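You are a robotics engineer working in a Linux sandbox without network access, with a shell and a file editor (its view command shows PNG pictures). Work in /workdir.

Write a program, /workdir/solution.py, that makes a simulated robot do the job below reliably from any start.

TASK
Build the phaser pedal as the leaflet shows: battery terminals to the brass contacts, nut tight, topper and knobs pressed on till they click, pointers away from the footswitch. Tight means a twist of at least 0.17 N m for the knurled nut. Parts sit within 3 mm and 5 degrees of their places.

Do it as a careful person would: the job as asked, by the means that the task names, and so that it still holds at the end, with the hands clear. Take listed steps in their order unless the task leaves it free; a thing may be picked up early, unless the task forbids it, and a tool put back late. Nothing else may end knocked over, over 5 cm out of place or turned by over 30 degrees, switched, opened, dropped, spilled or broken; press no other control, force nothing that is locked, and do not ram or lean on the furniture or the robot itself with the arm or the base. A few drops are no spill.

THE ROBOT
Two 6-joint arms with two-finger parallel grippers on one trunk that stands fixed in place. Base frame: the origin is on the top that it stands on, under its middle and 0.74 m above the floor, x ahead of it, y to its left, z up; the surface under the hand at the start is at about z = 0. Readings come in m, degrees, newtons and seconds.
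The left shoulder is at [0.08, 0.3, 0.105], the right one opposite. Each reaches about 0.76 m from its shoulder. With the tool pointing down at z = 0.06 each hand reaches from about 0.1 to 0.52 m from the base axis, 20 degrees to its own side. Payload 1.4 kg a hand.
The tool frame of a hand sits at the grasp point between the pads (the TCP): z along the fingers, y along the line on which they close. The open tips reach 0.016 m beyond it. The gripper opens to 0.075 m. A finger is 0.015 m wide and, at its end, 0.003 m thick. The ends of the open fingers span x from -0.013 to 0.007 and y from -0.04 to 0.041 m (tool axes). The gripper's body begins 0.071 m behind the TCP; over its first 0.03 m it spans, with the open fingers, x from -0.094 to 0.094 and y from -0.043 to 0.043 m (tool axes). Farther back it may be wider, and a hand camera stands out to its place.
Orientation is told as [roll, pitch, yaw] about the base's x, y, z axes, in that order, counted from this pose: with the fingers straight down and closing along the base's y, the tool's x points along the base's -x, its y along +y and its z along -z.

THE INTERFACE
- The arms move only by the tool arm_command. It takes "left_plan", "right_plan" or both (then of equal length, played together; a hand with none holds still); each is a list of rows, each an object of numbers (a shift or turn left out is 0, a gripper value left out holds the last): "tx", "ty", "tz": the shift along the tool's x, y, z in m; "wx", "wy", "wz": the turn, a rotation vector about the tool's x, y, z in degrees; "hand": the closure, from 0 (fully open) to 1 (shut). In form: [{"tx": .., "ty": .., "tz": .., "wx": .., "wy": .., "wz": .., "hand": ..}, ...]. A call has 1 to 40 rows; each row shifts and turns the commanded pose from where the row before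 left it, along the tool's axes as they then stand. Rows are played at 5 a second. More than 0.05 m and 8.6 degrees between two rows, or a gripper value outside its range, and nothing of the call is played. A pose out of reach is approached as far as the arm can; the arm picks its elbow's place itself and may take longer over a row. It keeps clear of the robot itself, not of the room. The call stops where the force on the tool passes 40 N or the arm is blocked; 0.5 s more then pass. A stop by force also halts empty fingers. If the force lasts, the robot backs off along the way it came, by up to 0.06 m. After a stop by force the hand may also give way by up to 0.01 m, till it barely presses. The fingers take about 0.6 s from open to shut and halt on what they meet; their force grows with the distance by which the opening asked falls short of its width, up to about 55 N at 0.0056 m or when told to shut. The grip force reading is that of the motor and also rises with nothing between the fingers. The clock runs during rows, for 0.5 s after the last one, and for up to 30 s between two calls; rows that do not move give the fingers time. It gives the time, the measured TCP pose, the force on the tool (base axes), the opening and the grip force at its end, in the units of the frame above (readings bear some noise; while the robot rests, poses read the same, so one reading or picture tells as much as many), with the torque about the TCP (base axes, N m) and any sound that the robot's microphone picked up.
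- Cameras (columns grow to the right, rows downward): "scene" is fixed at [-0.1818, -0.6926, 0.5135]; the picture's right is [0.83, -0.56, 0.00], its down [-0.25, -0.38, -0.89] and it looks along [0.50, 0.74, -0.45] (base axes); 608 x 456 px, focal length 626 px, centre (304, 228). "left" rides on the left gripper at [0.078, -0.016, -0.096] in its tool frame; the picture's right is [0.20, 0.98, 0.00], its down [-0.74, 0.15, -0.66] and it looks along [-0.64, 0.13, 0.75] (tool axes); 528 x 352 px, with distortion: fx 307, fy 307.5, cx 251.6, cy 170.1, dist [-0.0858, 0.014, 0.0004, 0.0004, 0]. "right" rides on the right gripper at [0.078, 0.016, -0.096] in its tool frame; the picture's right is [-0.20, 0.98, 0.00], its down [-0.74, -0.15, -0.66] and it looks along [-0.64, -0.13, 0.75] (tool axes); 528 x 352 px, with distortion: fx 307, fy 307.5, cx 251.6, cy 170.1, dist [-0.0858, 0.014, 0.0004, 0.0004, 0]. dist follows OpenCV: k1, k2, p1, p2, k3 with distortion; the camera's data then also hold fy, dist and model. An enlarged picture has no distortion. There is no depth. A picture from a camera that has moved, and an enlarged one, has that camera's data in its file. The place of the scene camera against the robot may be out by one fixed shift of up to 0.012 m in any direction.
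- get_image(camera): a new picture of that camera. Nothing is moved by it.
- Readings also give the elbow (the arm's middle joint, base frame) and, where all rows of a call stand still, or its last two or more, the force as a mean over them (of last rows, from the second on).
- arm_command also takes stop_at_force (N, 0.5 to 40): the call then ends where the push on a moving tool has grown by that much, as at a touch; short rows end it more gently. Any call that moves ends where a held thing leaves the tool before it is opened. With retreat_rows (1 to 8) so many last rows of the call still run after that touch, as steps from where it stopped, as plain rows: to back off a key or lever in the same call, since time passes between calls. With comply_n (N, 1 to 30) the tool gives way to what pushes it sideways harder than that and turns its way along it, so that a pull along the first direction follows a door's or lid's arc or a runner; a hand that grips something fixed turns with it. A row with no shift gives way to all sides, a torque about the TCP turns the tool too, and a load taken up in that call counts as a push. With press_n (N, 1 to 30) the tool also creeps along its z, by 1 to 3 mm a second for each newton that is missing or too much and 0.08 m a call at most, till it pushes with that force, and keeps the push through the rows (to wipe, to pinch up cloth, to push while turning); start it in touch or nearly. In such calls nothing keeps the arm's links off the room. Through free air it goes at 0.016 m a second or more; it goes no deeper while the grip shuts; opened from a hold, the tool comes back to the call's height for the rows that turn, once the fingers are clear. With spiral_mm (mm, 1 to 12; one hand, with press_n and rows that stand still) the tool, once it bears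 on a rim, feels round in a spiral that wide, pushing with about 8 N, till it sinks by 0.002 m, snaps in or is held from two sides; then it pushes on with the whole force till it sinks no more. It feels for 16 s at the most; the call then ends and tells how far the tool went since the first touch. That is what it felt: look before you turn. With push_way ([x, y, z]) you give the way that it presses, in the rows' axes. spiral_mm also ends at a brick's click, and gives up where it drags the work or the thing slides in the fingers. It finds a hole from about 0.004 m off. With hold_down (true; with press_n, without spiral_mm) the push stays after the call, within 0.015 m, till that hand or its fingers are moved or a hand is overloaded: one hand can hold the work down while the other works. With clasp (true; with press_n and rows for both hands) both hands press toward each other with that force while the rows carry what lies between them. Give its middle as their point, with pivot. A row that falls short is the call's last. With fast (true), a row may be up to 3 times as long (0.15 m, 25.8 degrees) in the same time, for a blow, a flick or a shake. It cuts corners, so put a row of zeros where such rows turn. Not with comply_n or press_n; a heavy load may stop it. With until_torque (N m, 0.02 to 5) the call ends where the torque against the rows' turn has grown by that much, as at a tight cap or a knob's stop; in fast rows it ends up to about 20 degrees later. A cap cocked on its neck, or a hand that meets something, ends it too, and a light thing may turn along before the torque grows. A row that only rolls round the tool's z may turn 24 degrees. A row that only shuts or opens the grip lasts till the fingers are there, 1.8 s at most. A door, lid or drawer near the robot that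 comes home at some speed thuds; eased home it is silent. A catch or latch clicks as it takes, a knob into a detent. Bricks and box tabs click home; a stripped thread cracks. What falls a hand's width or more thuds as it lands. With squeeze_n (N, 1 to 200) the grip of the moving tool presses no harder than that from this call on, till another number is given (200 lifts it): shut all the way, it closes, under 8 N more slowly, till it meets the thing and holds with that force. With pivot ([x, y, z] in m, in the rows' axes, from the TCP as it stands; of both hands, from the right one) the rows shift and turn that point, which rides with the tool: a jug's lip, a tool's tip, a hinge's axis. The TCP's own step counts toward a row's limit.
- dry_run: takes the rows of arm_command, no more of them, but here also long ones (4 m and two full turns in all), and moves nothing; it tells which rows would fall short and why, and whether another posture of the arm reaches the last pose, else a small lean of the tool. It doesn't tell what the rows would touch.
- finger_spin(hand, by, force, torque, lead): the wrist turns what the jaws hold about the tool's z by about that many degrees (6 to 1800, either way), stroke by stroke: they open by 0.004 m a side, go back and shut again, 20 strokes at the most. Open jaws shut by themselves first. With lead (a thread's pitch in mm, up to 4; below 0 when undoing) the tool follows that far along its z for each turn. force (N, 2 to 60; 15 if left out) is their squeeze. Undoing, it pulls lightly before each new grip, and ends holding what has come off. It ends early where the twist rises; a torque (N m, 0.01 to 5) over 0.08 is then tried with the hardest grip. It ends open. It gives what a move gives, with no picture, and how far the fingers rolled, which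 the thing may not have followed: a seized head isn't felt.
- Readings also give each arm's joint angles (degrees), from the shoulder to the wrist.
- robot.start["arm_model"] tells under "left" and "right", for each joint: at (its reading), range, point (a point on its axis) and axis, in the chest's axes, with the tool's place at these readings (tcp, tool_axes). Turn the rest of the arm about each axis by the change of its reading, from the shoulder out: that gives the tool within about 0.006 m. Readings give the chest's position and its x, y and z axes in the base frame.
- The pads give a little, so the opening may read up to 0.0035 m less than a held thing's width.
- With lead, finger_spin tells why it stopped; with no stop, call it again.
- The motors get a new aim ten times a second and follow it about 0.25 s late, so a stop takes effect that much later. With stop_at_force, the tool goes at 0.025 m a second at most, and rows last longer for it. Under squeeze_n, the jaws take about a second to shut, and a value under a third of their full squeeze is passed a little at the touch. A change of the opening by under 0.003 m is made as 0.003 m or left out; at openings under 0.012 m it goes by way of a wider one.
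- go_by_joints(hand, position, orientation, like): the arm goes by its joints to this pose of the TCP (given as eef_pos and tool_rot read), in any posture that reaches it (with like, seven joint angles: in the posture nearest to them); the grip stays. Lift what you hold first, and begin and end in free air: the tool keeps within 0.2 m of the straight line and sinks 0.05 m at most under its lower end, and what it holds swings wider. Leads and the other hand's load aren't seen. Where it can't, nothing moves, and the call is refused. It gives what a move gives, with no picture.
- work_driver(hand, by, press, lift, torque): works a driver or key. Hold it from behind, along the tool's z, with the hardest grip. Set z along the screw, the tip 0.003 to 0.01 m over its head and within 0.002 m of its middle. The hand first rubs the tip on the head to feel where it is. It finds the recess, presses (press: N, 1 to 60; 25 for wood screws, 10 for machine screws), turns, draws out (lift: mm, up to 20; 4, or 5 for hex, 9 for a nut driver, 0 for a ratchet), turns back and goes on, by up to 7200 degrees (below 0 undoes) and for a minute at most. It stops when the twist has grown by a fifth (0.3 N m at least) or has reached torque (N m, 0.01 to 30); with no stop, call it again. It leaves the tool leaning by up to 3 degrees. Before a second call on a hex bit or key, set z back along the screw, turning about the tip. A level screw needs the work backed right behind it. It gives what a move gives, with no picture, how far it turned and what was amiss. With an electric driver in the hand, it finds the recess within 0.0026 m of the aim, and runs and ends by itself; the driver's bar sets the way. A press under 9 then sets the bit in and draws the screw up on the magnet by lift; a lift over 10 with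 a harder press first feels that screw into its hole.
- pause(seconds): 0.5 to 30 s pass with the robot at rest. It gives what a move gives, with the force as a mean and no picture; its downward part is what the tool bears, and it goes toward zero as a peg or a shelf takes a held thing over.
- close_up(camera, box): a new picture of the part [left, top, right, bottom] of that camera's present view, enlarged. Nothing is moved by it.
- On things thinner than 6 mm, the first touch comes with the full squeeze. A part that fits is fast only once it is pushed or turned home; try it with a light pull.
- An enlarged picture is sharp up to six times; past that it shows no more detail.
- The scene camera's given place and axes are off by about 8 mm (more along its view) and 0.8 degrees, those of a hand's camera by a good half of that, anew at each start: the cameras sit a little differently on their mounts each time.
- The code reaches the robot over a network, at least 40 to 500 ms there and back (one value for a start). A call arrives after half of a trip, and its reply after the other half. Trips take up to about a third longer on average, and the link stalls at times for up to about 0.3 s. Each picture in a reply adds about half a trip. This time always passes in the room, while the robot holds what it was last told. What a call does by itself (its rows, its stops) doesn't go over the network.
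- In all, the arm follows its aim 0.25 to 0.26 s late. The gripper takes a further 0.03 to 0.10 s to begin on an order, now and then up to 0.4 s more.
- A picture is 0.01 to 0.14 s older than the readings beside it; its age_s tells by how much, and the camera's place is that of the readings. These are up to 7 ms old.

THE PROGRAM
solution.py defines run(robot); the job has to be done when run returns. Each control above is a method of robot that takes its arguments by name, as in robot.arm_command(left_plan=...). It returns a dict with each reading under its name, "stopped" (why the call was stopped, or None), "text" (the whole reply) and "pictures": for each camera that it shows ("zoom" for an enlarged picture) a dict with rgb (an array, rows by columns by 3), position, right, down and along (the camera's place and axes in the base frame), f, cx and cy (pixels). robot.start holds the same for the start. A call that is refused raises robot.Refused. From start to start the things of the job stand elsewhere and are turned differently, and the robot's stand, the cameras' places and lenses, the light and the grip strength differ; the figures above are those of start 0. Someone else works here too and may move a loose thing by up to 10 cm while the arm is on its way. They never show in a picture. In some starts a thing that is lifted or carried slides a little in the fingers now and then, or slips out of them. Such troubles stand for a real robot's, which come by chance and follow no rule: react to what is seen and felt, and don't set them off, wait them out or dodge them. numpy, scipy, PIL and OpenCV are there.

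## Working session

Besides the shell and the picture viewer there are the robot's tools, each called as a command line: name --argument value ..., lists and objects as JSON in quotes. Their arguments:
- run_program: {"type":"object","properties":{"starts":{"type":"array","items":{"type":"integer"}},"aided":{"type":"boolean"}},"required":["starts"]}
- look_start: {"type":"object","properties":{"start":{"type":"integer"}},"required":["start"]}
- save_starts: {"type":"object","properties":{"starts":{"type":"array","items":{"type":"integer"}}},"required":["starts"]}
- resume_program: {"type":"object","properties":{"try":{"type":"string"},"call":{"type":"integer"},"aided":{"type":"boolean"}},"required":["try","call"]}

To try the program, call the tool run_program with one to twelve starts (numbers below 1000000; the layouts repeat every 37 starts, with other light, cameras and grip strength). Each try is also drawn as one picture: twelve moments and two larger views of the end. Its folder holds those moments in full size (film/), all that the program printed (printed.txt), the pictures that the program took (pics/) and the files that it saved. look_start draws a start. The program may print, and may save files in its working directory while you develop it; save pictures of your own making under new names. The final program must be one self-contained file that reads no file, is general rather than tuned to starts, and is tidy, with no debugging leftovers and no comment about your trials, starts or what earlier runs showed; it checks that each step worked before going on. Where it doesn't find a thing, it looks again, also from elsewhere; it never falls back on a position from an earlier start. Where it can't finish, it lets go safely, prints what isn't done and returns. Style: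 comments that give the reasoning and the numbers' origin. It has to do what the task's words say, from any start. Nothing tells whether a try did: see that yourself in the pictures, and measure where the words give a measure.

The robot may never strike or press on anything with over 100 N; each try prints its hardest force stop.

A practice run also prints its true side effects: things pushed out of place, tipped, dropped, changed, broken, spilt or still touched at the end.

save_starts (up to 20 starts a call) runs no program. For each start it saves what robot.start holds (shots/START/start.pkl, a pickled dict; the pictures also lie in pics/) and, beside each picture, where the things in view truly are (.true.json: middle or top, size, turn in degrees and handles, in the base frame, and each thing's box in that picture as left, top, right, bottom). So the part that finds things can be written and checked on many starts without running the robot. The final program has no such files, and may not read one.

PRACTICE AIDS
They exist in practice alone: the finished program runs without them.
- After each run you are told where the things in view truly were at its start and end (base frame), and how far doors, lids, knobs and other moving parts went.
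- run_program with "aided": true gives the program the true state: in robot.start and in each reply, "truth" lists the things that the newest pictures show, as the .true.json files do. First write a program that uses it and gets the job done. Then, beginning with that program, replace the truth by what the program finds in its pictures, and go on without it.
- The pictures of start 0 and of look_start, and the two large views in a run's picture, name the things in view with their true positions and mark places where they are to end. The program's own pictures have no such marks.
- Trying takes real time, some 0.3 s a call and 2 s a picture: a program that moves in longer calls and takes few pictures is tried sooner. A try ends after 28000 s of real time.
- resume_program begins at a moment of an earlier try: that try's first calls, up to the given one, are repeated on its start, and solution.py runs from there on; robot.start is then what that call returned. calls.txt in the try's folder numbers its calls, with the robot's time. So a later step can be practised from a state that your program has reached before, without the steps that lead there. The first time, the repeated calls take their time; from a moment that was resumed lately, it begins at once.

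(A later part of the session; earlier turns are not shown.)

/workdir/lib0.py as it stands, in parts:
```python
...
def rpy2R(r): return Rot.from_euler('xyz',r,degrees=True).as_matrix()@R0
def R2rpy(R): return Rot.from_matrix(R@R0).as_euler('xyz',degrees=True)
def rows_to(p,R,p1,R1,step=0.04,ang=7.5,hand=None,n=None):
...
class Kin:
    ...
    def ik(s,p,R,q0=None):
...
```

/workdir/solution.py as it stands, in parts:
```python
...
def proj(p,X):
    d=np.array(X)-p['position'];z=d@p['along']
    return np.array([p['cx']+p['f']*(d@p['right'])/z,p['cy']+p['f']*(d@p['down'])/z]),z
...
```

View /workdir/tmp/a.png

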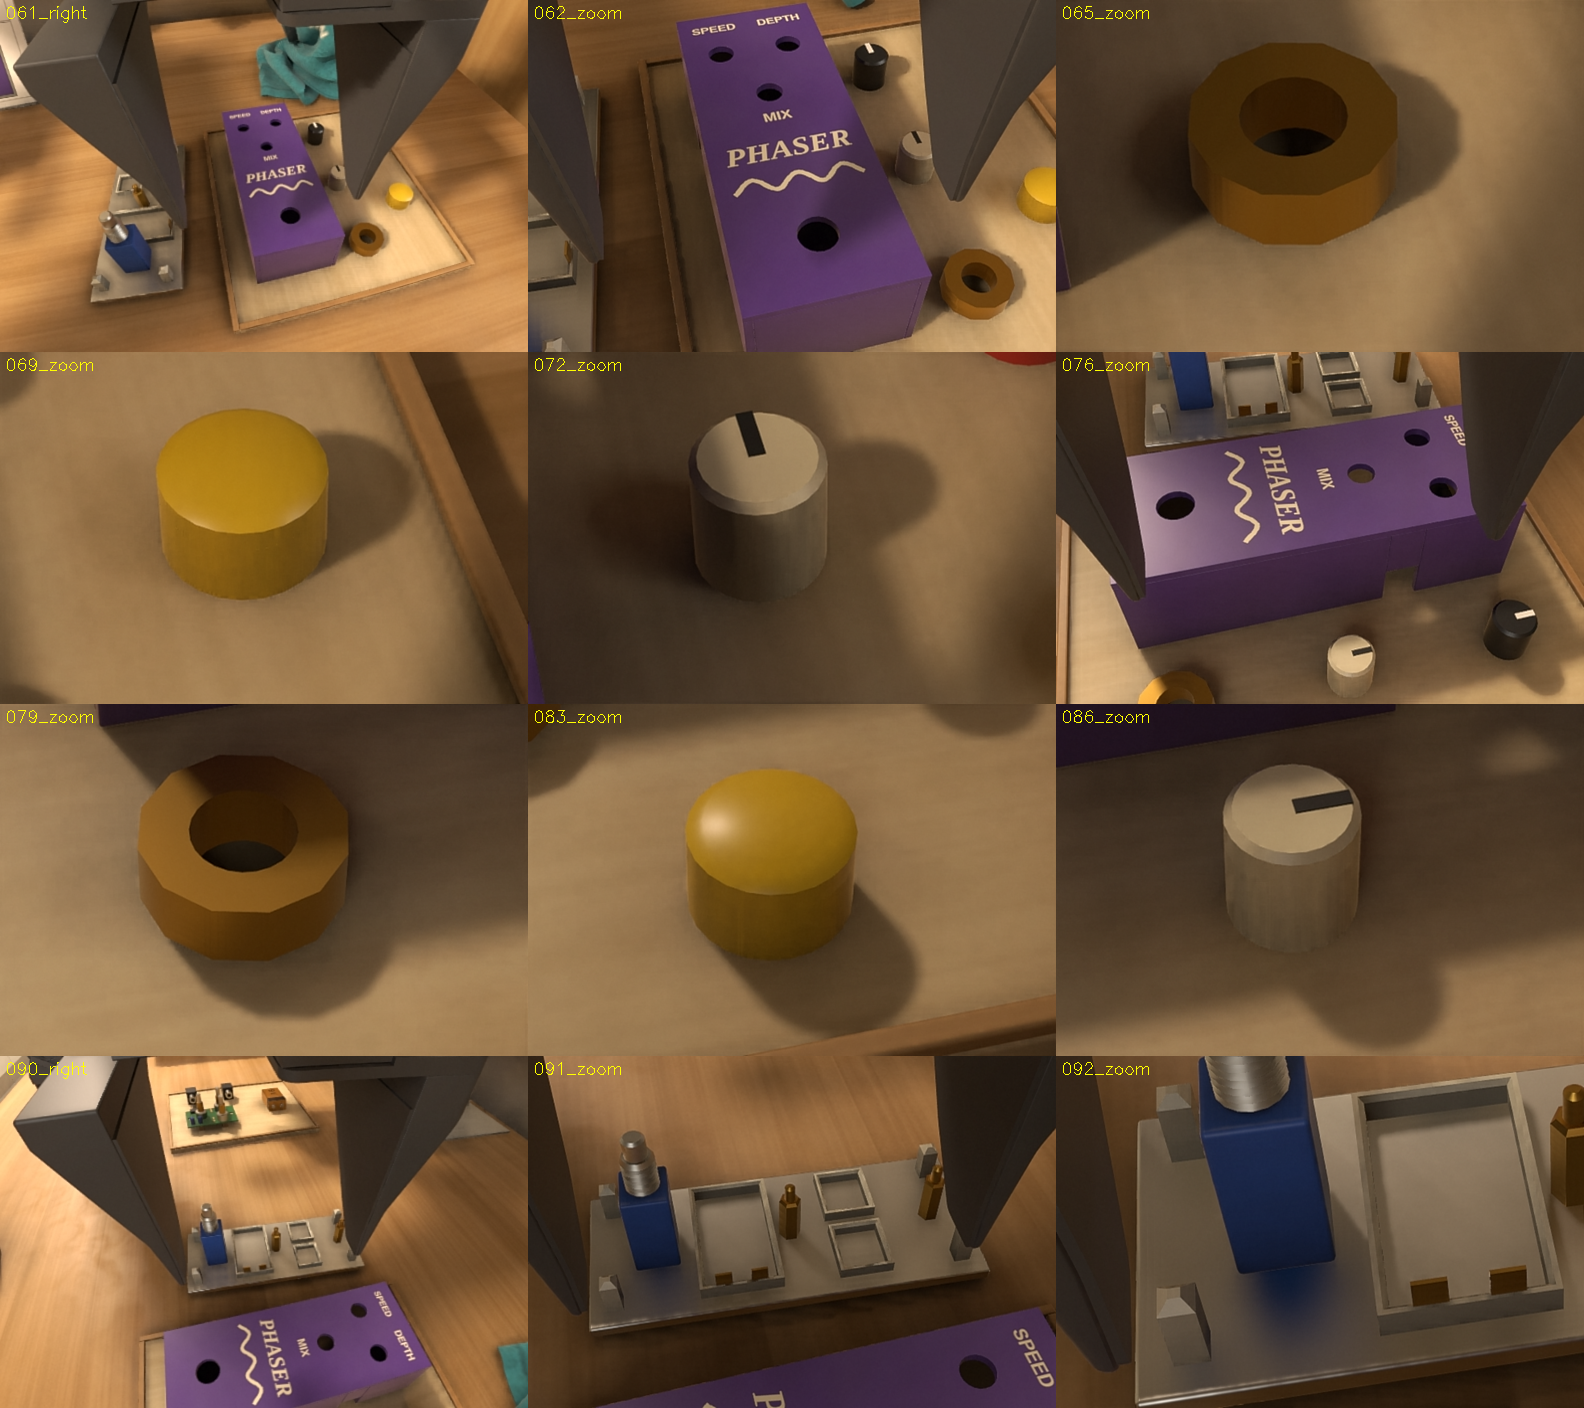

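```bash
cd /workdir; cat runs/004_start8/pics/038_zoom.json; echo; cat > ba0.py <<'EOF'
from lib0 import *
from scipy.optimize import least_squares
np.set_printoptions(precision=2,suppress=True,linewidth=200)
def load(run,n):
    import glob
    f=glob.glob(f'{run}/pics/{n:03d}_*.json')[0]
    p={k:(np.array(v) if isinstance(v,list) else v) for k,v in json.load(open(f)).items()};p['rgb']=cv2.imread(f[:-5]+'.png')[:,:,::-1]
    return p
run='runs/004_start8'
obs={38:((528,0),dict(c1=(885,97),c0=(750,72),sf=(810,53),sn=(771,147),fs=(718,193))),
45:((0,704),dict(c0=(57,940),c3=(462,1020),sf=(110,836),sn=(257,862),fs=(418,820))),
52:((1056,1056),dict(c1=(1134,1346),c3=(1494,1161),sf=(1219,1319),sn=(1326,1204))),
91:((528,1056),dict(c2=(590,1328),c1=(988,1268),c3=(592,1203),fs=(632,1138),sn=(789,1186),sf=(938,1167)))}
P={n:load(run,n) for n in obs}
Rb=Rot.from_euler('z',-3,degrees=True).as_matrix();tb=np.array([301,-43,0.])
def pts(x): return dict(c0=[75,32,x[0]],c1=[75,-32,x[0]],c2=[-75,-32,x[0]],c3=[-75,32,x[0]],fs=[x[1],0,67],sn=[x[2],0,x[4]],sf=[x[3],0,x[4]])
def cam(n,d):
    p=P[n];R=np.array([p['right'],p['down'],p['along']]).T
    return Rb.T@Rot.from_rotvec(np.radians(d[3:])).as_matrix()@R, Rb.T@(p['position']*1000+d[:3]-tb)
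def f(x):
    X=pts(x);r=[]
    for i,(n,(o,ob)) in enumerate(obs.items()):
        d=x[5+6*i:11+6*i];R,C=cam(n,d);p=P[n];H,W=p['rgb'].shape[:2]
        for k,uv in ob.items():
            q=R.T@(X[k]-C);u=p['cx']+p['f']*q[0]/q[2];v=p['cy']+p['f']*q[1]/q[2]
            r+=[u-(W-(uv[0]-o[0])),v-(H-(uv[1]-o[1])*H/352)]
        r+=list(d/[10,10,10,4,4,4])
    return np.array(r)
x=np.r_[4,-50,0,60,30,np.zeros(24)]
r=least_squares(f,x);print(r.x[:5]);print(r.x[5:].reshape(-1,6));print(r.fun)
out=[]
for i,n in enumerate(obs):
    R,C=cam(n,r.x[5+6*i:11+6*i]);p=P[n]
    xs,ys=np.meshgrid(np.arange(-80,80,0.125),np.arange(36,-36,-0.125))
    q=(np.stack([xs,ys,0*xs+r.x[0]+4.5],-1)-C)@R
    im=cv2.remap(p['rgb'],(p['cx']+p['f']*q[...,0]/q[...,2]-.5).astype('f4'),(p['cy']+p['f']*q[...,1]/q[...,2]-.5).astype('f4'),cv2.INTER_CUBIC)
    for g in range(-80,80,10): cv2.line(im,((g+80)*8,0),((g+80)*8,600),(0,255,0),1);cv2.putText(im,str(g),((g+80)*8,12),0,0.4,(255,255,255))
    for g in range(-30,40,10): cv2.line(im,(0,(36-g)*8),(1300,(36-g)*8),(0,255,0),1)
    out.append(im)
pickle.dump({n:cam(n,r.x[5+6*i:11+6*i]) for i,n in enumerate(obs)},open('tmp/cams0.pkl','wb'))
cv2.imwrite('tmp/a.png',np.vstack([out[1],out[3]])[:,:,::-1])
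EOF
python3 ba0.py
```

```text
{"position": [0.1335, -0.0759, 0.2209], "right": [-0.1953, 0.9807, -0.0025], "down": [0.743, 0.1496, 0.6523], "along": [0.6401, 0.1255, -0.758], "f": 693.2, "cx": 263.9, "cy": 190.0, "age_s": 0.026}
[  8.07 -49.09   3.68  61.49  34.97]
[[ -2.4   -9.53  -9.13  -0.06  -3.32   0.95]
 [ -1.62  -1.94  -2.46  -1.25  -1.76  -0.59]
 [ -2.58  -1.15  -6.21  -1.45  -0.29   0.06]
 [ -3.04 -13.96  -4.42   2.12  -0.5   -1.44]]
[ 0.39  0.52  0.65  0.34 -0.67 -0.95 -0.76  0.16  0.38 -0.04 -0.24 -0.95 -0.91 -0.02 -0.83  0.24 -0.16  0.57  0.24 -0.17  0.79 -0.87 -0.92  0.34  0.04  0.11 -0.16 -0.19 -0.25 -0.31 -0.44 -0.15 -0.06
  0.19 -0.19 -0.36 -0.4  -0.44  0.68  0.6  -0.26 -0.11 -0.62 -0.36 -0.07  0.01  0.4  -0.72  0.24 -0.63 -0.5   0.48 -0.14 -0.16 -0.48  0.31  0.44  0.78 -0.3  -1.4  -0.44  0.53 -0.12 -0.36]
```

View /workdir/tmp/a.png

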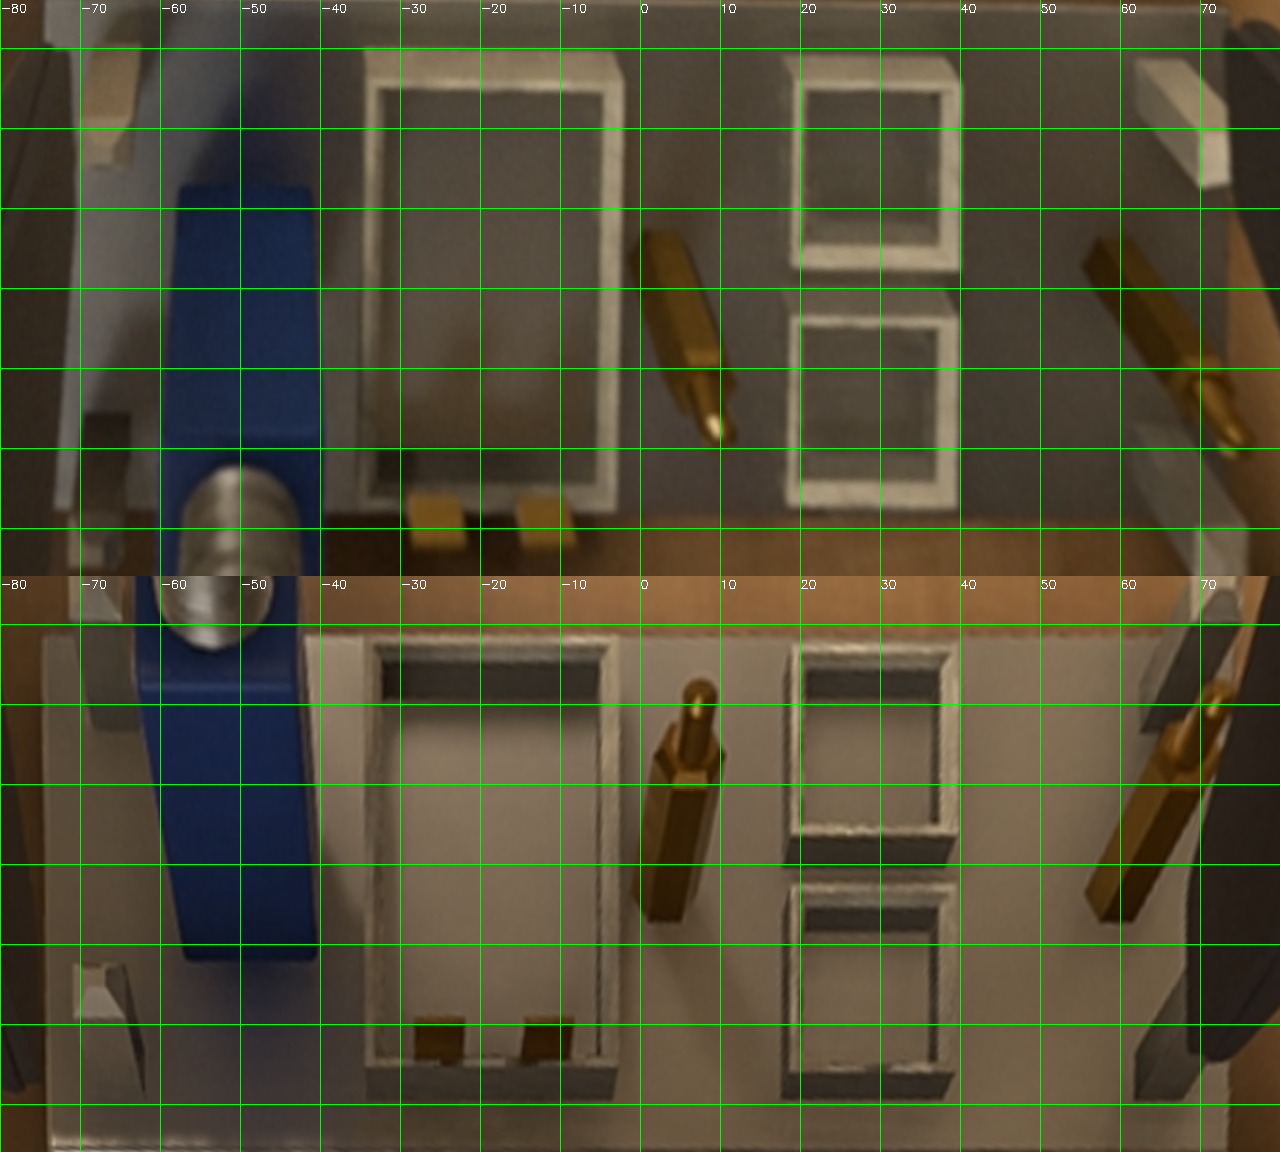

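```bash
cd /workdir; cat lib0.py > solution.py; cat >> solution.py <<'EOF'
def run(robot):
    st=robot.start;log=[]
    h='right'
    p=np.array(st[h+'_eef_pos']);R=rpy2R(st[h+'_tool_rot'])
    def go(p1,R1=None,**k):
        nonlocal st,p,R
        if R1 is None:R1=R
        rows=rows_to(p,R,p1,R1,**k)
        st=robot.arm_command(**{h+'_plan':rows});p=np.array(p1);R=R1
        log.append((p,R,{k:v for k,v in st.items() if k not in('pictures','truth')}))
        print(np.round(p*1000,1),((np.array(st[h+'_eef_pos'])-p)*1000).round(1),(st[h+'_tool_rot']-R2rpy(R)).round(1),st[h+'_force'],st[h+'_moment'],st['time_s'])
    go(p);go(p)
    go([0.28,-0.05,0.12],rpy2R([0,0,0]))
    go(p);go(p)
    for d in ([0,0,-1],[1,0,0],[-1,0,0],[0,1,0],[0,-1,0],[0,0,1]):
        print(d)
        for i in range(7): go(p+np.array(d)*0.001)
    print(st['text'])
    pickle.dump(log,open('log.pkl','wb'))
EOF
```

```text
(no output)
```

run_program --starts '[8]'

```text
start 8: the program ran to its end; ended at 52 s after 47 calls; force stops 0; side effects: none; picture: runs/005_start8/film.png
truly, at the start (base frame, m): pedal base middle [0.301, -0.043, 0.034], turned -93.0 degrees; pedal jack middle [0.248, 0.27, 0.016], turned -88.0 degrees; pedal jack middle [0.303, 0.272, 0.016], turned -88.0 degrees; block battery middle [0.367, 0.233, 0.015], turned -88.0 degrees; phaser circuit board middle [0.27, 0.2, 0.032], turned -88.0 degrees; pedal shell middle [0.288, -0.15, 0.027], turned -89.0 degrees; knurled nut middle [0.229, -0.209, 0.011], turned 1.0 degrees; footswitch topper middle [0.259, -0.252, 0.013], turned 1.0 degrees; pointer knob middle [0.289, -0.208, 0.015], turned -89.0 degrees; pointer knob middle [0.319, -0.251, 0.015], turned -89.0 degrees; pointer knob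 middle [0.349, -0.207, 0.015], turned -89.0 degrees; teal band t-shirt middle [0.513, -0.271, 0.032], its own corners (two of the hem, then the upper outer ends) [[0.434, -0.275, 0.001], [0.506, -0.267, 0.001], [0.562, -0.369, 0.001], [0.458, -0.194, 0.001]], the middle of its top edge [0.597, -0.293, 0.005], 21% lying open; pedal electronics board middle [0.309, 0.231, 0.008], turned -88.0 degrees; pedal hardware board middle [0.289, -0.19, 0.005], turned -89.0 degrees; pedal leaflet middle [0.596, 0.305, 0.133], turned -89.0 degrees
truly, at the end (base frame, m): pedal base middle [0.301, -0.043, 0.034], turned -93.0 degrees; pedal jack middle [0.248, 0.27, 0.016], turned -88.0 degrees; pedal jack middle [0.303, 0.272, 0.016], turned -88.0 degrees; block battery middle [0.367, 0.233, 0.015], turned -88.0 degrees; phaser circuit board middle [0.27, 0.2, 0.032], turned -88.0 degrees; pedal shell middle [0.288, -0.15, 0.027], turned -89.0 degrees; knurled nut middle [0.229, -0.209, 0.011], turned 1.0 degrees; footswitch topper middle [0.259, -0.252, 0.013], turned 1.0 degrees; pointer knob middle [0.289, -0.208, 0.015], turned -89.0 degrees; pointer knob middle [0.319, -0.251, 0.015], turned -89.0 degrees; pointer knob middle [0.349, -0.207, 0.015], turned -89.0 degrees; pedal electronics board middle [0.309, 0.231, 0.008], turned -88.0 degrees; pedal hardware board middle [0.289, -0.19, 0.005], turned -89.0 degrees; pedal leaflet middle [0.596, 0.305, 0.133], turned -89.0 degrees; teal band t-shirt middle [0.513, -0.271, 0.032], its own corners (two of the hem, then the upper outer ends) [[0.434, -0.275, 0.001], [0.506, -0.267, 0.001], [0.562, -0.369, 0.001], [0.458, -0.194, 0.001]], the middle of its top edge [0.597, -0.293, 0.005], 21% lying open
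13.] [-1.1 -1.7 -1.3] [-0.1  0.4  0.1] [-3.8, -5.1, -4.0] [0.08, -0.04, 0.0] 32.6
[280. -46. 113.] [-0.8 -1.1 -0.3] [0.1 0.2 0.1] [-1.4, -1.2, -0.8] [-0.01, -0.03, 0.01] 33.7
[280. -45. 113.] [-1.5 -0.9 -0.3] [0.1 0.2 0.1] [-1.7, -1.4, -1.5] [0.02, 0.01, 0.04] 34.8
[280. -44. 113.] [-0.3 -0.4  0.4] [0.2 0.  0.1] [-1.6, -1.9, -0.7] [0.03, 0.0, 0.03] 35.9
[280. -43. 113.] [-0.4 -0.9  0.8] [0.2 0.  0.1] [-5.0, -6.0, -4.1] [0.06, -0.03, 0.07] 37.0
[0, -1, 0]
[280. -44. 113.] [0.1 0.1 0.9] [0.3 0.  0.1] [-0.6, -1.7, -0.9] [0.04, -0.04, 0.04] 38.1
[280. -45. 113.] [0.3 0.9 1. ] [0.3 0.  0. ] [-0.2, -0.3, -0.5] [0.01, 0.06, 0.01] 39.2
[280. -46. 113.] [0.  1.8 0.8] [0.3 0.  0. ] [1.1, -0.2, 0.8] [-0.05, 0.03, 0.02] 40.3
[280. -47. 113.] [-0.2  0.3 -0.9] [ 0.   0.3 -0.1] [2.6, 4.2, 1.8] [-0.06, 0.07, -0.01] 41.4
[280. -48. 113.] [-0.4  1.  -0.8] [ 0.   0.3 -0.1] [2.1, 3.1, 1.8] [0.02, 0.02, -0.06] 42.4
[280. -49. 113.] [-1.2  1.6 -1.1] [-0.1  0.4 -0.1] [0.6, 1.9, 1.4] [0.0, 0.03, -0.03] 43.5
[280. -50. 113.] [-0.9  1.7 -1.4] [-0.2  0.4 -0.1] [1.6, 1.7, 1.1] [0.01, 0.02, -0.01] 44.6
[0, 0, 1]
[280. -50. 114.] [-0.9  1.4 -1.5] [-0.1  0.3  0. ] [1.5, 1.6, 0.6] [0.02, -0.01, -0.01] 45.7
[280. -50. 115.] [-0.8  1.4 -2.6] [-0.1  0.3  0. ] [0.6, 1.1, 0.3] [0.02, 0.01, -0.02] 46.8
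[280. -50. 116.] [-0.9  1.  -3.5] [-0.1  0.4  0. ] [-0.2, 0.0, -0.8] [0.04, 0.01, -0.02] 47.8
[280. -50. 117.] [-0.7  0.9 -3.6] [-0.1  0.4 -0.1] [-0.8, 0.7, -0.9] [0.01, -0.04, 0.01] 48.9
[280. -50. 118.] [-0.9  1.  -2.5] [-0.1  0.4  0. ] [-1.7, -0.8, -1.7] [0.04, -0.02, -0.04] 50.0
[280. -50. 119.] [-1.2  1.  -3.2] [-0.1  0.4  0. ] [0.0, 0.2, -0.5] [0.01, 0.0, 0.04] 51.1
[280. -50. 120.] [-1.2  0.5 -3. ] [-0.1  0.4 -0.1] [-1.4, -0.3, -0.7] [0.04, -0.01, -0.01] 52.2
time_s: 52.2
left_eef_pos: [0.3972, 0.2964, 0.1123]
left_tool_rot: [-0.3, 1.3, 0.0]
left_force: [0.3, -0.3, -0.6]
left_moment: [0.0, 0.0, 0.02]
left_gripper_width: 0.0749
left_grip_force: 0.1
left_joint angles: [0.4, 25.7, 0.0, 76.2, 79.4, 89.7, 0.4]
left_elbow: [0.194, 0.2988, 0.343]
right_eef_pos: [0.2788, -0.0495, 0.117]
right_tool_rot: [-0.1, 0.4, -0.1]
right_force: [-1.4, -0.3, -0.7]
right_moment: [0.04, -0.01, -0.01]
right_gripper_width: 0.0749
right_grip_force: 0.0
right_joint angles: [43.5, 20.5, 0.0, 82.1, 77.7, 89.8, 43.6]
right_elbow: [0.1421, -0.2221, 0.352]
right joints allow a turn about the tool's z of: [70.0, -170.0]
chest position: [-0.0, 0.0001, 0.105]
chest axes: [[1.0, 0.0, 0.0], [0.0, 1.0, 0.0], [0.0, 0.0, 1.0]]
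```

```bash
cd /workdir; cat > tmp/an.py <<'EOF'
import sys;sys.path.insert(0,'.')
from lib0 import *
np.set_printoptions(precision=2,suppress=True,linewidth=200)
d=pickle.load(open('shots/8/start.pkl','rb'));k=Kin(d['arm_model']['right'])
L=pickle.load(open('runs/005_start8/log.pkl','rb'))
for p,R,s in L:
    qc,_=k.ik(p,R,s['right_joint angles']);qa,_=k.ik(np.array(s['right_eef_pos']),rpy2R(s['right_tool_rot']),s['right_joint angles'])
    print((p*1000).round(0),((s['right_eef_pos']-p)*1000).round(1),qc[[0,1,3,4]],(qa-qc)[k.idx],s['right_force'])
EOF
python3 tmp/an.py
```

```text
[ 398. -296.  119.] [ 0.   0.3 -0.1] [ 0.38 26.65 73.29 81.95] [ 0.06 -0.    0.02 -0.02  0.   -0.04] [0.0, -0.1, -0.5]
[ 398. -296.  119.] [0.  0.3 0. ] [ 0.38 26.65 73.29 81.95] [ 0.06  0.   -0.    0.    0.   -0.04] [0.4, 0.0, -0.1]
[280. -50. 120.] [-0.9  0.4 -0.3] [43.45 20.27 81.75 77.97] [ 0.04 -0.29  0.47 -0.38 -0.22  0.04] [-0.9, 0.3, -2.7]
[280. -50. 120.] [-1.4  0.6 -0.4] [43.45 20.27 81.75 77.97] [ 0.16 -0.27  0.45 -0.32 -0.15  0.06] [-1.4, -1.0, -0.7]
[280. -50. 120.] [-1.4  0.7 -0.4] [43.45 20.27 81.75 77.97] [ 0.17 -0.25  0.43 -0.32 -0.15  0.07] [-1.6, -2.0, -1.0]
[280. -50. 119.] [-1.   0.5  0.6] [43.45 20.27 81.99 77.74] [ 0.07 -0.27  0.24 -0.17 -0.22 -0.02] [-0.9, -0.5, 0.0]
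[280. -50. 118.] [-1.1  0.9  1.2] [43.45 20.26 82.22 77.51] [ 0.13 -0.09 -0.14  0.16 -0.21  0.03] [-0.6, -0.8, -0.8]
[280. -50. 117.] [-2.   1.5  1.7] [43.45 20.26 82.46 77.28] [ 0.32 -0.11 -0.21  0.26 -0.21  0.02] [-1.7, -2.3, -1.1]
[280. -50. 116.] [-1.   0.4  1.5] [43.45 20.25 82.69 77.05] [ 0.07 -0.15 -0.12  0.2  -0.21 -0.03] [0.6, 1.1, 0.6]
[280. -50. 115.] [-1.1  0.4  2.5] [43.45 20.25 82.92 76.82] [ 0.08 -0.16 -0.33  0.43 -0.21 -0.02] [0.6, -0.3, 0.4]
[280. -50. 114.] [-0.5  0.7  2.1] [43.45 20.25 83.15 76.59] [ 0.03 -0.17 -0.25  0.21 -0.22  0.04] [2.6, 4.1, 2.8]
[280. -50. 113.] [-1.6  0.4  0.6] [43.45 20.25 83.38 76.37] [ 0.13 -0.12  0.06  0.13 -0.21  0.03] [0.5, 0.8, 0.5]
[281. -50. 113.] [-2.  -0.2  0.5] [43.34 20.42 83.15 76.43] [ 0.1  -0.29  0.32  0.05 -0.21  0.1 ] [-1.3, -0.5, 0.6]
[282. -50. 113.] [-2.5 -0.1  0. ] [43.23 20.58 82.92 76.49] [ 0.16 -0.36  0.53 -0.09 -0.21  0.16] [-2.1, -1.2, -1.7]
[283. -50. 113.] [-2.1  0.5  0.7] [43.12 20.75 82.69 76.55] [ 0.19 -0.34  0.32 -0.05 -0.21  0.19] [-1.6, 0.0, -1.7]
[284. -50. 113.] [-1.9  0.1  0. ] [43.02 20.92 82.45 76.61] [ 0.14 -0.31  0.45 -0.13 -0.14  0.24] [-1.1, -0.9, -0.8]
[285. -50. 113.] [-1.1  0.9  0.5] [42.91 21.09 82.22 76.68] [ 0.11 -0.12  0.07 -0.01 -0.21  0.21] [-2.0, -1.9, -1.9]
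[286. -50. 113.] [-1.7  0.8  0.2] [42.8  21.27 81.98 76.74] [ 0.17 -0.24  0.3  -0.13 -0.21  0.27] [-1.6, -1.4, -0.7]
[287. -50. 113.] [-2.3  0.8  0.8] [42.7  21.44 81.75 76.81] [ 0.26 -0.41  0.39 -0.11 -0.15  0.36] [-1.9, -1.7, -1.8]
[286. -50. 113.] [-1.2  0.7  0.5] [42.8  21.27 81.98 76.74] [ 0.11 -0.15  0.12 -0.03 -0.21  0.11] [-1.1, -1.2, -0.1]
[285. -50. 113.] [-0.3  0.9  0.5] [42.91 21.09 82.22 76.68] [ 0.07 -0.04 -0.06 -0.04 -0.15  0.07] [1.0, 1.2, 0.1]
[284. -50. 113.] [-0.5  0.5 -0.3] [43.02 20.92 82.45 76.61] [ 0.02  0.08 -0.01  0.01 -0.21 -0.08] [2.1, 0.9, -0.2]
[283. -50. 113.] [-0.7 -0.1 -1.5] [43.12 20.75 82.69 76.55] [ 0.01  0.16  0.18 -0.05 -0.13 -0.09] [2.5, 1.9, 1.4]
[282. -50. 113.] [ 0.2 -0.1 -1.6] [43.23 20.58 82.92 76.49] [-0.11  0.38 -0.09  0.07 -0.2  -0.22] [0.8, 1.1, -0.5]
[281. -50. 113.] [ 0.4  0.  -1.4] [43.34 20.42 83.15 76.43] [-0.13  0.43 -0.2   0.13 -0.2  -0.23] [1.9, 1.1, 1.4]
[280. -50. 113.] [ 0.2 -0.2 -1.4] [43.45 20.25 83.38 76.37] [-0.13  0.36 -0.11  0.1  -0.2  -0.23] [3.8, 2.3, 1.0]
[280. -49. 113.] [-0.3 -0.7 -1.4] [43.56 20.41 83.16 76.42] [-0.13  0.2   0.12  0.04 -0.2  -0.23] [4.3, 4.0, 1.4]
[280. -48. 113.] [-0.4 -1.7 -1.4] [43.67 20.57 82.94 76.48] [-0.23  0.16  0.19  0.15 -0.2  -0.33] [-1.3, -2.8, -1.7]
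[280. -47. 113.] [-1.1 -1.7 -1.3] [43.79 20.73 82.72 76.54] [-0.16 -0.1   0.5  -0.04 -0.2  -0.26] [-3.8, -5.1, -4.0]
[280. -46. 113.] [-0.8 -1.1 -0.3] [43.9  20.89 82.5  76.6 ] [-0.12 -0.23  0.41 -0.11 -0.21 -0.22] [-1.4, -1.2, -0.8]
[280. -45. 113.] [-1.5 -0.9 -0.3] [44.01 21.05 82.28 76.66] [-0.03 -0.31  0.53 -0.14 -0.21 -0.13] [-1.7, -1.4, -1.5]
[280. -44. 113.] [-0.3 -0.4  0.4] [44.12 21.21 82.06 76.72] [-0.07 -0.24  0.24 -0.14 -0.14 -0.17] [-1.6, -1.9, -0.7]
[280. -43. 113.] [-0.4 -0.9  0.8] [44.24 21.38 81.83 76.79] [-0.11 -0.34  0.28 -0.08 -0.14 -0.21] [-5.0, -6.0, -4.1]
[280. -44. 113.] [0.1 0.1 0.9] [44.12 21.21 82.06 76.72] [-0.09 -0.16  0.01 -0.06 -0.22 -0.19] [-0.6, -1.7, -0.9]
[280. -45. 113.] [0.3 0.9 1. ] [44.01 21.05 82.28 76.66] [-0.03 -0.01 -0.22  0.02 -0.22 -0.03] [-0.2, -0.3, -0.5]
[280. -46. 113.] [0.  1.8 0.8] [43.9  20.89 82.5  76.6 ] [ 0.1   0.09 -0.3   0.01 -0.22  0.1 ] [1.1, -0.2, 0.8]
[280. -47. 113.] [-0.2  0.3 -0.9] [43.79 20.73 82.72 76.54] [-0.05  0.21 -0.03  0.04 -0.21  0.05] [2.6, 4.2, 1.8]
[280. -48. 113.] [-0.4  1.  -0.8] [43.67 20.57 82.94 76.48] [ 0.05  0.29 -0.16  0.09 -0.21  0.15] [2.1, 3.1, 1.8]
[280. -49. 113.] [-1.2  1.6 -1.1] [43.56 20.41 83.16 76.42] [ 0.21  0.39 -0.21  0.18 -0.21  0.31] [0.6, 1.9, 1.4]
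[280. -50. 113.] [-0.9  1.7 -1.4] [43.45 20.25 83.38 76.37] [ 0.22  0.52 -0.33  0.23 -0.13  0.32] [1.6, 1.7, 1.1]
[280. -50. 114.] [-0.9  1.4 -1.5] [43.45 20.25 83.15 76.59] [ 0.2   0.35 -0.08  0.02 -0.13  0.2 ] [1.5, 1.6, 0.6]
[280. -50. 115.] [-0.8  1.4 -2.6] [43.45 20.25 82.92 76.82] [ 0.19  0.36  0.15 -0.22 -0.13  0.18] [0.6, 1.1, 0.3]
[280. -50. 116.] [-0.9  1.  -3.5] [43.45 20.25 82.69 77.05] [ 0.12  0.35  0.39 -0.38 -0.2   0.12] [-0.2, 0.0, -0.8]
[280. -50. 117.] [-0.7  0.9 -3.6] [43.45 20.26 82.46 77.28] [ 0.08  0.35  0.41 -0.4  -0.2   0.18] [-0.8, 0.7, -0.9]
[280. -50. 118.] [-0.9  1.  -2.5] [43.45 20.26 82.22 77.51] [ 0.12  0.35  0.16 -0.15 -0.2   0.12] [-1.7, -0.8, -1.7]
[280. -50. 119.] [-1.2  1.  -3.2] [43.45 20.27 81.99 77.74] [ 0.15  0.29  0.4  -0.33 -0.2   0.15] [0.0, 0.2, -0.5]
[280. -50. 120.] [-1.2  0.5 -3. ] [43.45 20.27 81.75 77.97] [ 0.09  0.2   0.48 -0.32 -0.2   0.18] [-1.4, -0.3, -0.7]
```

```bash
cd /workdir; cat lib0.py > solution.py; cat >> solution.py <<'EOF'
def run(robot):
    st=robot.start;log=[]
    h='right'
    p=np.array(st[h+'_eef_pos']);R=rpy2R(st[h+'_tool_rot'])
    def rec(tag):
        log.append((p,R,{k:v for k,v in st.items() if k not in('pictures','truth')},tag))
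    def go(p1,R1=None,tail=0,**k):
        nonlocal st,p,R
        if R1 is None:R1=R
        rows=rows_to(p,R,p1,R1,**k)+[{}]*tail
        st=robot.arm_command(**{h+'_plan':rows});p=np.array(p1);R=R1;rec('go%d'%len(rows))
    def pause(t):
        nonlocal st
        st=robot.pause(seconds=t);rec('pause')
    go([0.28,-0.05,0.12],rpy2R([0,0,0]))
    for i in range(4):pause(0.5)
    for i in range(4):go(p)
    for i in range(3):pause(0.5)
    for d in ([0,0,-1],[0,0,-1],[0,0,-1],[1,0,0],[1,0,0],[0,1,0],[0,1,0]):
        go(p+np.array(d)*0.002);pause(0.5);pause(1)
    for d in ([0,0,-1],[0,0,-1],[0,0,-1],[1,0,0],[1,0,0],[0,1,0],[0,1,0]):
        go(p+np.array(d)*0.002,n=4,tail=3);pause(0.5)
    for i in range(4):
        go(p+[0,0,0.02]);go(p-[0,0,0.02],n=8);pause(1)
    pickle.dump(log,open('log.pkl','wb'))
EOF
sed -i 's/for p,R,s in L/for p,R,s,tag in L/; s/005_start8/006_start8/; s/print((p/print(tag,s["time_s"],(p/; s/qc\[\[0,1,3,4\]\],//' tmp/an.py
```

```text
(no output)
```

run_program --starts '[8]'

```text
start 8: the program ran to its end; ended at 94 s after 59 calls; force stops 0; side effects: none; picture: runs/006_start8/film.png
truly, at the start (base frame, m): pedal base middle [0.301, -0.043, 0.034], turned -93.0 degrees; pedal jack middle [0.248, 0.27, 0.016], turned -88.0 degrees; pedal jack middle [0.303, 0.272, 0.016], turned -88.0 degrees; block battery middle [0.367, 0.233, 0.015], turned -88.0 degrees; phaser circuit board middle [0.27, 0.2, 0.032], turned -88.0 degrees; pedal shell middle [0.288, -0.15, 0.027], turned -89.0 degrees; knurled nut middle [0.229, -0.209, 0.011], turned 1.0 degrees; footswitch topper middle [0.259, -0.252, 0.013], turned 1.0 degrees; pointer knob middle [0.289, -0.208, 0.015], turned -89.0 degrees; pointer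 knob middle [0.319, -0.251, 0.015], turned -89.0 degrees; pointer knob middle [0.349, -0.207, 0.015], turned -89.0 degrees; teal band t-shirt middle [0.513, -0.271, 0.032], its own corners (two of the hem, then the upper outer ends) [[0.434, -0.275, 0.001], [0.506, -0.267, 0.001], [0.562, -0.369, 0.001], [0.458, -0.194, 0.001]], the middle of its top edge [0.597, -0.293, 0.005], 21% lying open; pedal electronics board middle [0.309, 0.231, 0.008], turned -88.0 degrees; pedal hardware board middle [0.289, -0.19, 0.005], turned -89.0 degrees; pedal leaflet middle [0.596, 0.305, 0.133], turned -89.0 degrees
truly, at the end (base frame, m): pedal base middle [0.348, -0.016, 0.034], turned -93.0 degrees; pedal jack middle [0.248, 0.27, 0.016], turned -88.0 degrees; pedal jack middle [0.303, 0.272, 0.016], turned -88.0 degrees; block battery middle [0.367, 0.233, 0.015], turned -88.0 degrees; phaser circuit board middle [0.27, 0.2, 0.032], turned -88.0 degrees; pedal shell middle [0.288, -0.15, 0.027], turned -89.0 degrees; knurled nut middle [0.229, -0.209, 0.011], turned 1.0 degrees; footswitch topper middle [0.259, -0.252, 0.013], turned 1.0 degrees; pointer knob middle [0.289, -0.208, 0.015], turned -89.0 degrees; pointer knob middle [0.319, -0.251, 0.015], turned -89.0 degrees; pointer knob middle [0.349, -0.207, 0.015], turned -89.0 degrees; pedal electronics board middle [0.309, 0.231, 0.008], turned -88.0 degrees; pedal hardware board middle [0.289, -0.19, 0.005], turned -89.0 degrees; pedal leaflet middle [0.596, 0.305, 0.133], turned -89.0 degrees; teal band t-shirt middle [0.513, -0.271, 0.032], its own corners (two of the hem, then the upper outer ends) [[0.434, -0.275, 0.001], [0.506, -0.267, 0.001], [0.562, -0.369, 0.001], [0.458, -0.194, 0.001]], the middle of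 its top edge [0.597, -0.293, 0.005], 21% lying open
```

```bash
cd /workdir; python3 tmp/an.py
```

```text
go7 2.1 [280. -50. 120.] [-0.3  1.8 -0.9] [ 0.02  0.05  0.17 -0.42 -0.5  -0.08] [3.1, 1.6, 1.0]
pause 3.5 [280. -50. 120.] [ 0.   1.5 -1. ] [-0.06  0.04  0.21 -0.45 -0.5  -0.06] [-0.8, -0.5, -0.6]
pause 4.9 [280. -50. 120.] [ 0.   1.5 -1. ] [-0.06  0.04  0.21 -0.45 -0.5  -0.06] [-0.1, 0.2, -0.7]
pause 6.3 [280. -50. 120.] [ 0.   1.5 -1. ] [-0.06  0.04  0.21 -0.45 -0.5  -0.06] [-0.7, -0.5, -0.2]
pause 7.7 [280. -50. 120.] [ 0.   1.5 -1. ] [-0.06  0.04  0.21 -0.45 -0.5  -0.06] [-0.9, -1.5, -0.5]
go1 8.7 [280. -50. 120.] [ 0.   1.5 -1. ] [-0.06  0.04  0.21 -0.45 -0.5  -0.06] [-0.1, -0.8, -1.4]
go1 9.8 [280. -50. 120.] [ 0.   1.5 -1. ] [-0.06  0.04  0.21 -0.45 -0.5  -0.06] [-0.3, -0.9, -1.3]
go1 10.9 [280. -50. 120.] [ 0.   1.5 -1. ] [-0.06  0.04  0.21 -0.45 -0.5  -0.06] [-0.9, -0.5, -0.1]
go1 12.0 [280. -50. 120.] [ 0.   1.5 -1. ] [-0.06  0.04  0.21 -0.45 -0.5  -0.06] [-0.9, -0.6, 0.3]
pause 13.4 [280. -50. 120.] [ 0.   1.5 -1. ] [-0.06  0.04  0.21 -0.45 -0.5  -0.06] [-1.2, 0.7, -0.4]
pause 14.7 [280. -50. 120.] [ 0.   1.5 -1. ] [-0.06  0.04  0.21 -0.45 -0.5  -0.06] [0.3, -1.1, -0.7]
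pause 16.2 [280. -50. 120.] [ 0.   1.5 -1. ] [-0.06  0.04  0.21 -0.45 -0.5  -0.06] [-0.7, -1.7, -0.7]
go1 17.2 [280. -50. 118.] [1.  0.7 0.3] [-0.27  0.08 -0.14 -0.14 -0.5  -0.16] [-3.5, -3.5, -1.2]
pause 18.6 [280. -50. 118.] [0.4 1.  0.4] [-0.16  0.04 -0.1  -0.13 -0.5  -0.16] [-1.4, -0.6, 1.3]
pause 20.6 [280. -50. 118.] [0.4 1.  0.4] [-0.16  0.04 -0.1  -0.13 -0.5  -0.16] [0.6, -0.4, -0.3]
go1 21.6 [280. -50. 116.] [-0.3  1.   0.6] [-0.08  0.05 -0.16  0.05 -0.5  -0.08] [0.4, 0.5, -0.5]
pause 23.0 [280. -50. 116.] [-0.4  0.9  0.6] [-0.08  0.02 -0.11  0.03 -0.5  -0.08] [0.5, 0.6, 1.0]
pause 24.9 [280. -50. 116.] [-0.4  0.9  0.6] [-0.08  0.02 -0.11  0.03 -0.5  -0.08] [1.1, 1.0, -0.2]
go1 26.0 [280. -50. 114.] [-0.9  1.5  0.8] [ 0.05  0.05 -0.19  0.09 -0.5  -0.05] [2.2, 1.8, 2.5]
pause 27.4 [280. -50. 114.] [-0.6  1.1  0.9] [-0.04  0.02 -0.18  0.1  -0.5  -0.03] [1.0, 0.2, 1.2]
pause 29.3 [280. -50. 114.] [-0.6  1.1  0.8] [-0.03  0.16 -0.32  0.25 -0.49 -0.03] [-0.1, 0.1, 1.5]
go1 30.4 [282. -50. 114.] [-2.1  0.4  0.6] [ 0.04 -0.22  0.24  0.07 -0.49  0.14] [-2.0, -0.3, -2.0]
pause 31.8 [282. -50. 114.] [-2.1  0.5  0.7] [ 0.05 -0.2   0.19  0.1  -0.49  0.15] [-0.1, -0.6, 0.5]
pause 33.7 [282. -50. 114.] [-2.1  0.5  0.7] [ 0.05 -0.2   0.19  0.1  -0.49  0.15] [-1.2, 0.0, -0.2]
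go1 34.8 [284. -50. 114.] [-2.4  0.1  0.2] [ 0.04 -0.32  0.47 -0.06 -0.49  0.14] [-1.7, -0.9, 0.2]
pause 36.2 [284. -50. 114.] [-2.4  0.1  0.3] [ 0.04 -0.32  0.44 -0.04 -0.49  0.14] [-1.2, -0.6, -1.4]
pause 38.0 [284. -50. 114.] [-2.3  0.1  0.3] [ 0.02 -0.3   0.42 -0.03 -0.49  0.13] [-2.5, -1.4, -0.8]
go1 39.2 [284. -48. 114.] [-1.7  0.1  0.2] [-0.04 -0.34  0.48 -0.19 -0.5   0.06] [-1.5, -1.0, -0.8]
pause 40.6 [284. -48. 114.] [-1.7  0.   0.3] [-0.05 -0.36  0.48 -0.18 -0.5   0.05] [-1.1, -1.0, -0.6]
pause 42.5 [284. -48. 114.] [-1.7  0.   0.3] [-0.05 -0.36  0.48 -0.18 -0.5   0.05] [-1.4, -0.9, -0.8]
go1 43.5 [284. -46. 114.] [-1.   0.2  0.8] [-0.06 -0.26  0.22 -0.08 -0.43 -0.06] [-4.2, -4.6, -3.3]
pause 44.9 [284. -46. 114.] [-0.5  0.2  0.9] [-0.15 -0.25  0.17 -0.12 -0.5  -0.15] [-1.8, -0.8, -0.6]
pause 46.8 [284. -46. 114.] [-0.5  0.3  0.9] [-0.11 -0.3   0.23 -0.2  -0.43 -0.11] [-1.3, -1.5, -0.2]
go7 49.1 [284. -46. 112.] [-0.3  0.5  2.3] [-0.11 -0.23 -0.18  0.14 -0.43 -0.1 ] [0.2, -0.7, 0.7]
pause 50.4 [284. -46. 112.] [-0.3  0.5  2.2] [-0.11 -0.23 -0.16  0.12 -0.43 -0.1 ] [-0.4, -1.5, 0.2]
go7 52.7 [284. -46. 110.] [-0.6  0.5  2.3] [-0.11 -0.23 -0.17  0.2  -0.5  -0.01] [0.1, 1.1, 1.0]
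pause 54.2 [284. -46. 110.] [-0.6  0.5  2.3] [-0.08 -0.16 -0.26  0.29 -0.43  0.02] [0.4, 0.0, 0.4]
go7 56.5 [284. -46. 108.] [-1.2  0.1  2.3] [-0.09 -0.26 -0.11  0.31 -0.5   0.01] [-0.4, -0.2, 0.6]
pause 57.9 [284. -46. 108.] [-1.2  0.1  2.3] [-0.06 -0.19 -0.2   0.41 -0.42  0.04] [-0.1, -0.5, 0.6]
go7 60.2 [286. -46. 108.] [-1.9  0.   1.7] [-0.01 -0.48  0.31  0.04 -0.43  0.19] [-1.5, -1.3, 0.2]
pause 61.6 [286. -46. 108.] [-1.9  0.   1.7] [-0.01 -0.48  0.31  0.04 -0.43  0.19] [-2.0, -0.9, 0.2]
go7 63.9 [288. -46. 108.] [-2.8  0.4  1. ] [ 0.14 -0.41  0.4   0.02 -0.42  0.24] [-1.5, -2.4, -0.5]
pause 65.2 [288. -46. 108.] [-2.8  0.4  1. ] [ 0.14 -0.41  0.4   0.02 -0.42  0.24] [-1.7, -0.9, -0.9]
go7 67.5 [288. -44. 108.] [-1.7  0.   0.5] [-0.05 -0.36  0.44 -0.14 -0.5   0.05] [-1.7, -1.5, -0.6]
pause 68.9 [288. -44. 108.] [-1.7  0.   0.5] [-0.02 -0.43  0.52 -0.22 -0.43  0.08] [-0.9, -1.4, -0.2]
go7 71.2 [288. -42. 108.] [-1.3 -0.3  0.3] [-0.12 -0.33  0.44 -0.17 -0.5  -0.12] [-1.9, -1.0, -0.9]
pause 72.6 [288. -42. 108.] [-1.3 -0.2  0.3] [-0.08 -0.38  0.5  -0.25 -0.43 -0.07] [-1.4, -1.0, 0.1]
go1 73.6 [288. -42. 128.] [-0.5 -1.3  0.4] [-0.3  -0.46  0.59 -0.26 -0.43 -0.1 ] [-2.7, -2.9, -5.0]
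go8 76.1 [288. -42. 108.] [-0.3  0.7  1.4] [-0.12 -0.01 -0.25  0.2  -0.5  -0.02] [1.0, 1.0, 1.3]
pause 78.0 [288. -42. 108.] [-0.3  0.6  1.4] [-0.13 -0.02 -0.23  0.2  -0.5  -0.03] [0.4, 0.5, 1.0]
go1 79.1 [288. -42. 128.] [-1.4  0.2 -1.6] [-0.02 -0.24  0.75 -0.5  -0.42 -0.02] [-5.6, -5.4, -4.0]
go8 81.6 [288. -42. 108.] [-1.   0.1  0.7] [-0.08 -0.02 -0.06  0.23 -0.42  0.02] [0.8, 0.9, 0.7]
pause 83.4 [288. -42. 108.] [-1.1  0.1  0.7] [-0.07 -0.03 -0.04  0.23 -0.42  0.03] [0.5, 0.7, 1.4]
go1 84.5 [288. -42. 128.] [-0.4 -0.3 -0.5] [-0.2  -0.15  0.38 -0.22 -0.42  0.  ] [-5.2, -4.2, -4.3]
go8 87.0 [288. -42. 108.] [-1.   0.3  0.5] [-0.06  0.02 -0.06  0.2  -0.42  0.04] [0.5, 0.0, 0.8]
pause 88.9 [288. -42. 108.] [-1.   0.3  0.5] [-0.06  0.02 -0.06  0.2  -0.42  0.04] [0.6, 0.3, 0.8]
go1 90.0 [288. -42. 128.] [-0.4 -0.7 -0.8] [-0.24 -0.22  0.55 -0.32 -0.42 -0.04] [-5.6, -5.1, -4.2]
go8 92.4 [288. -42. 108.] [-0.9  0.7  0.9] [-0.02 -0.04 -0.09  0.14 -0.42  0.08] [1.4, 1.0, 1.0]
pause 94.3 [288. -42. 108.] [-0.9  0.6  0.9] [-0.04 -0.06 -0.07  0.14 -0.42  0.07] [0.8, -0.2, 0.2]
```

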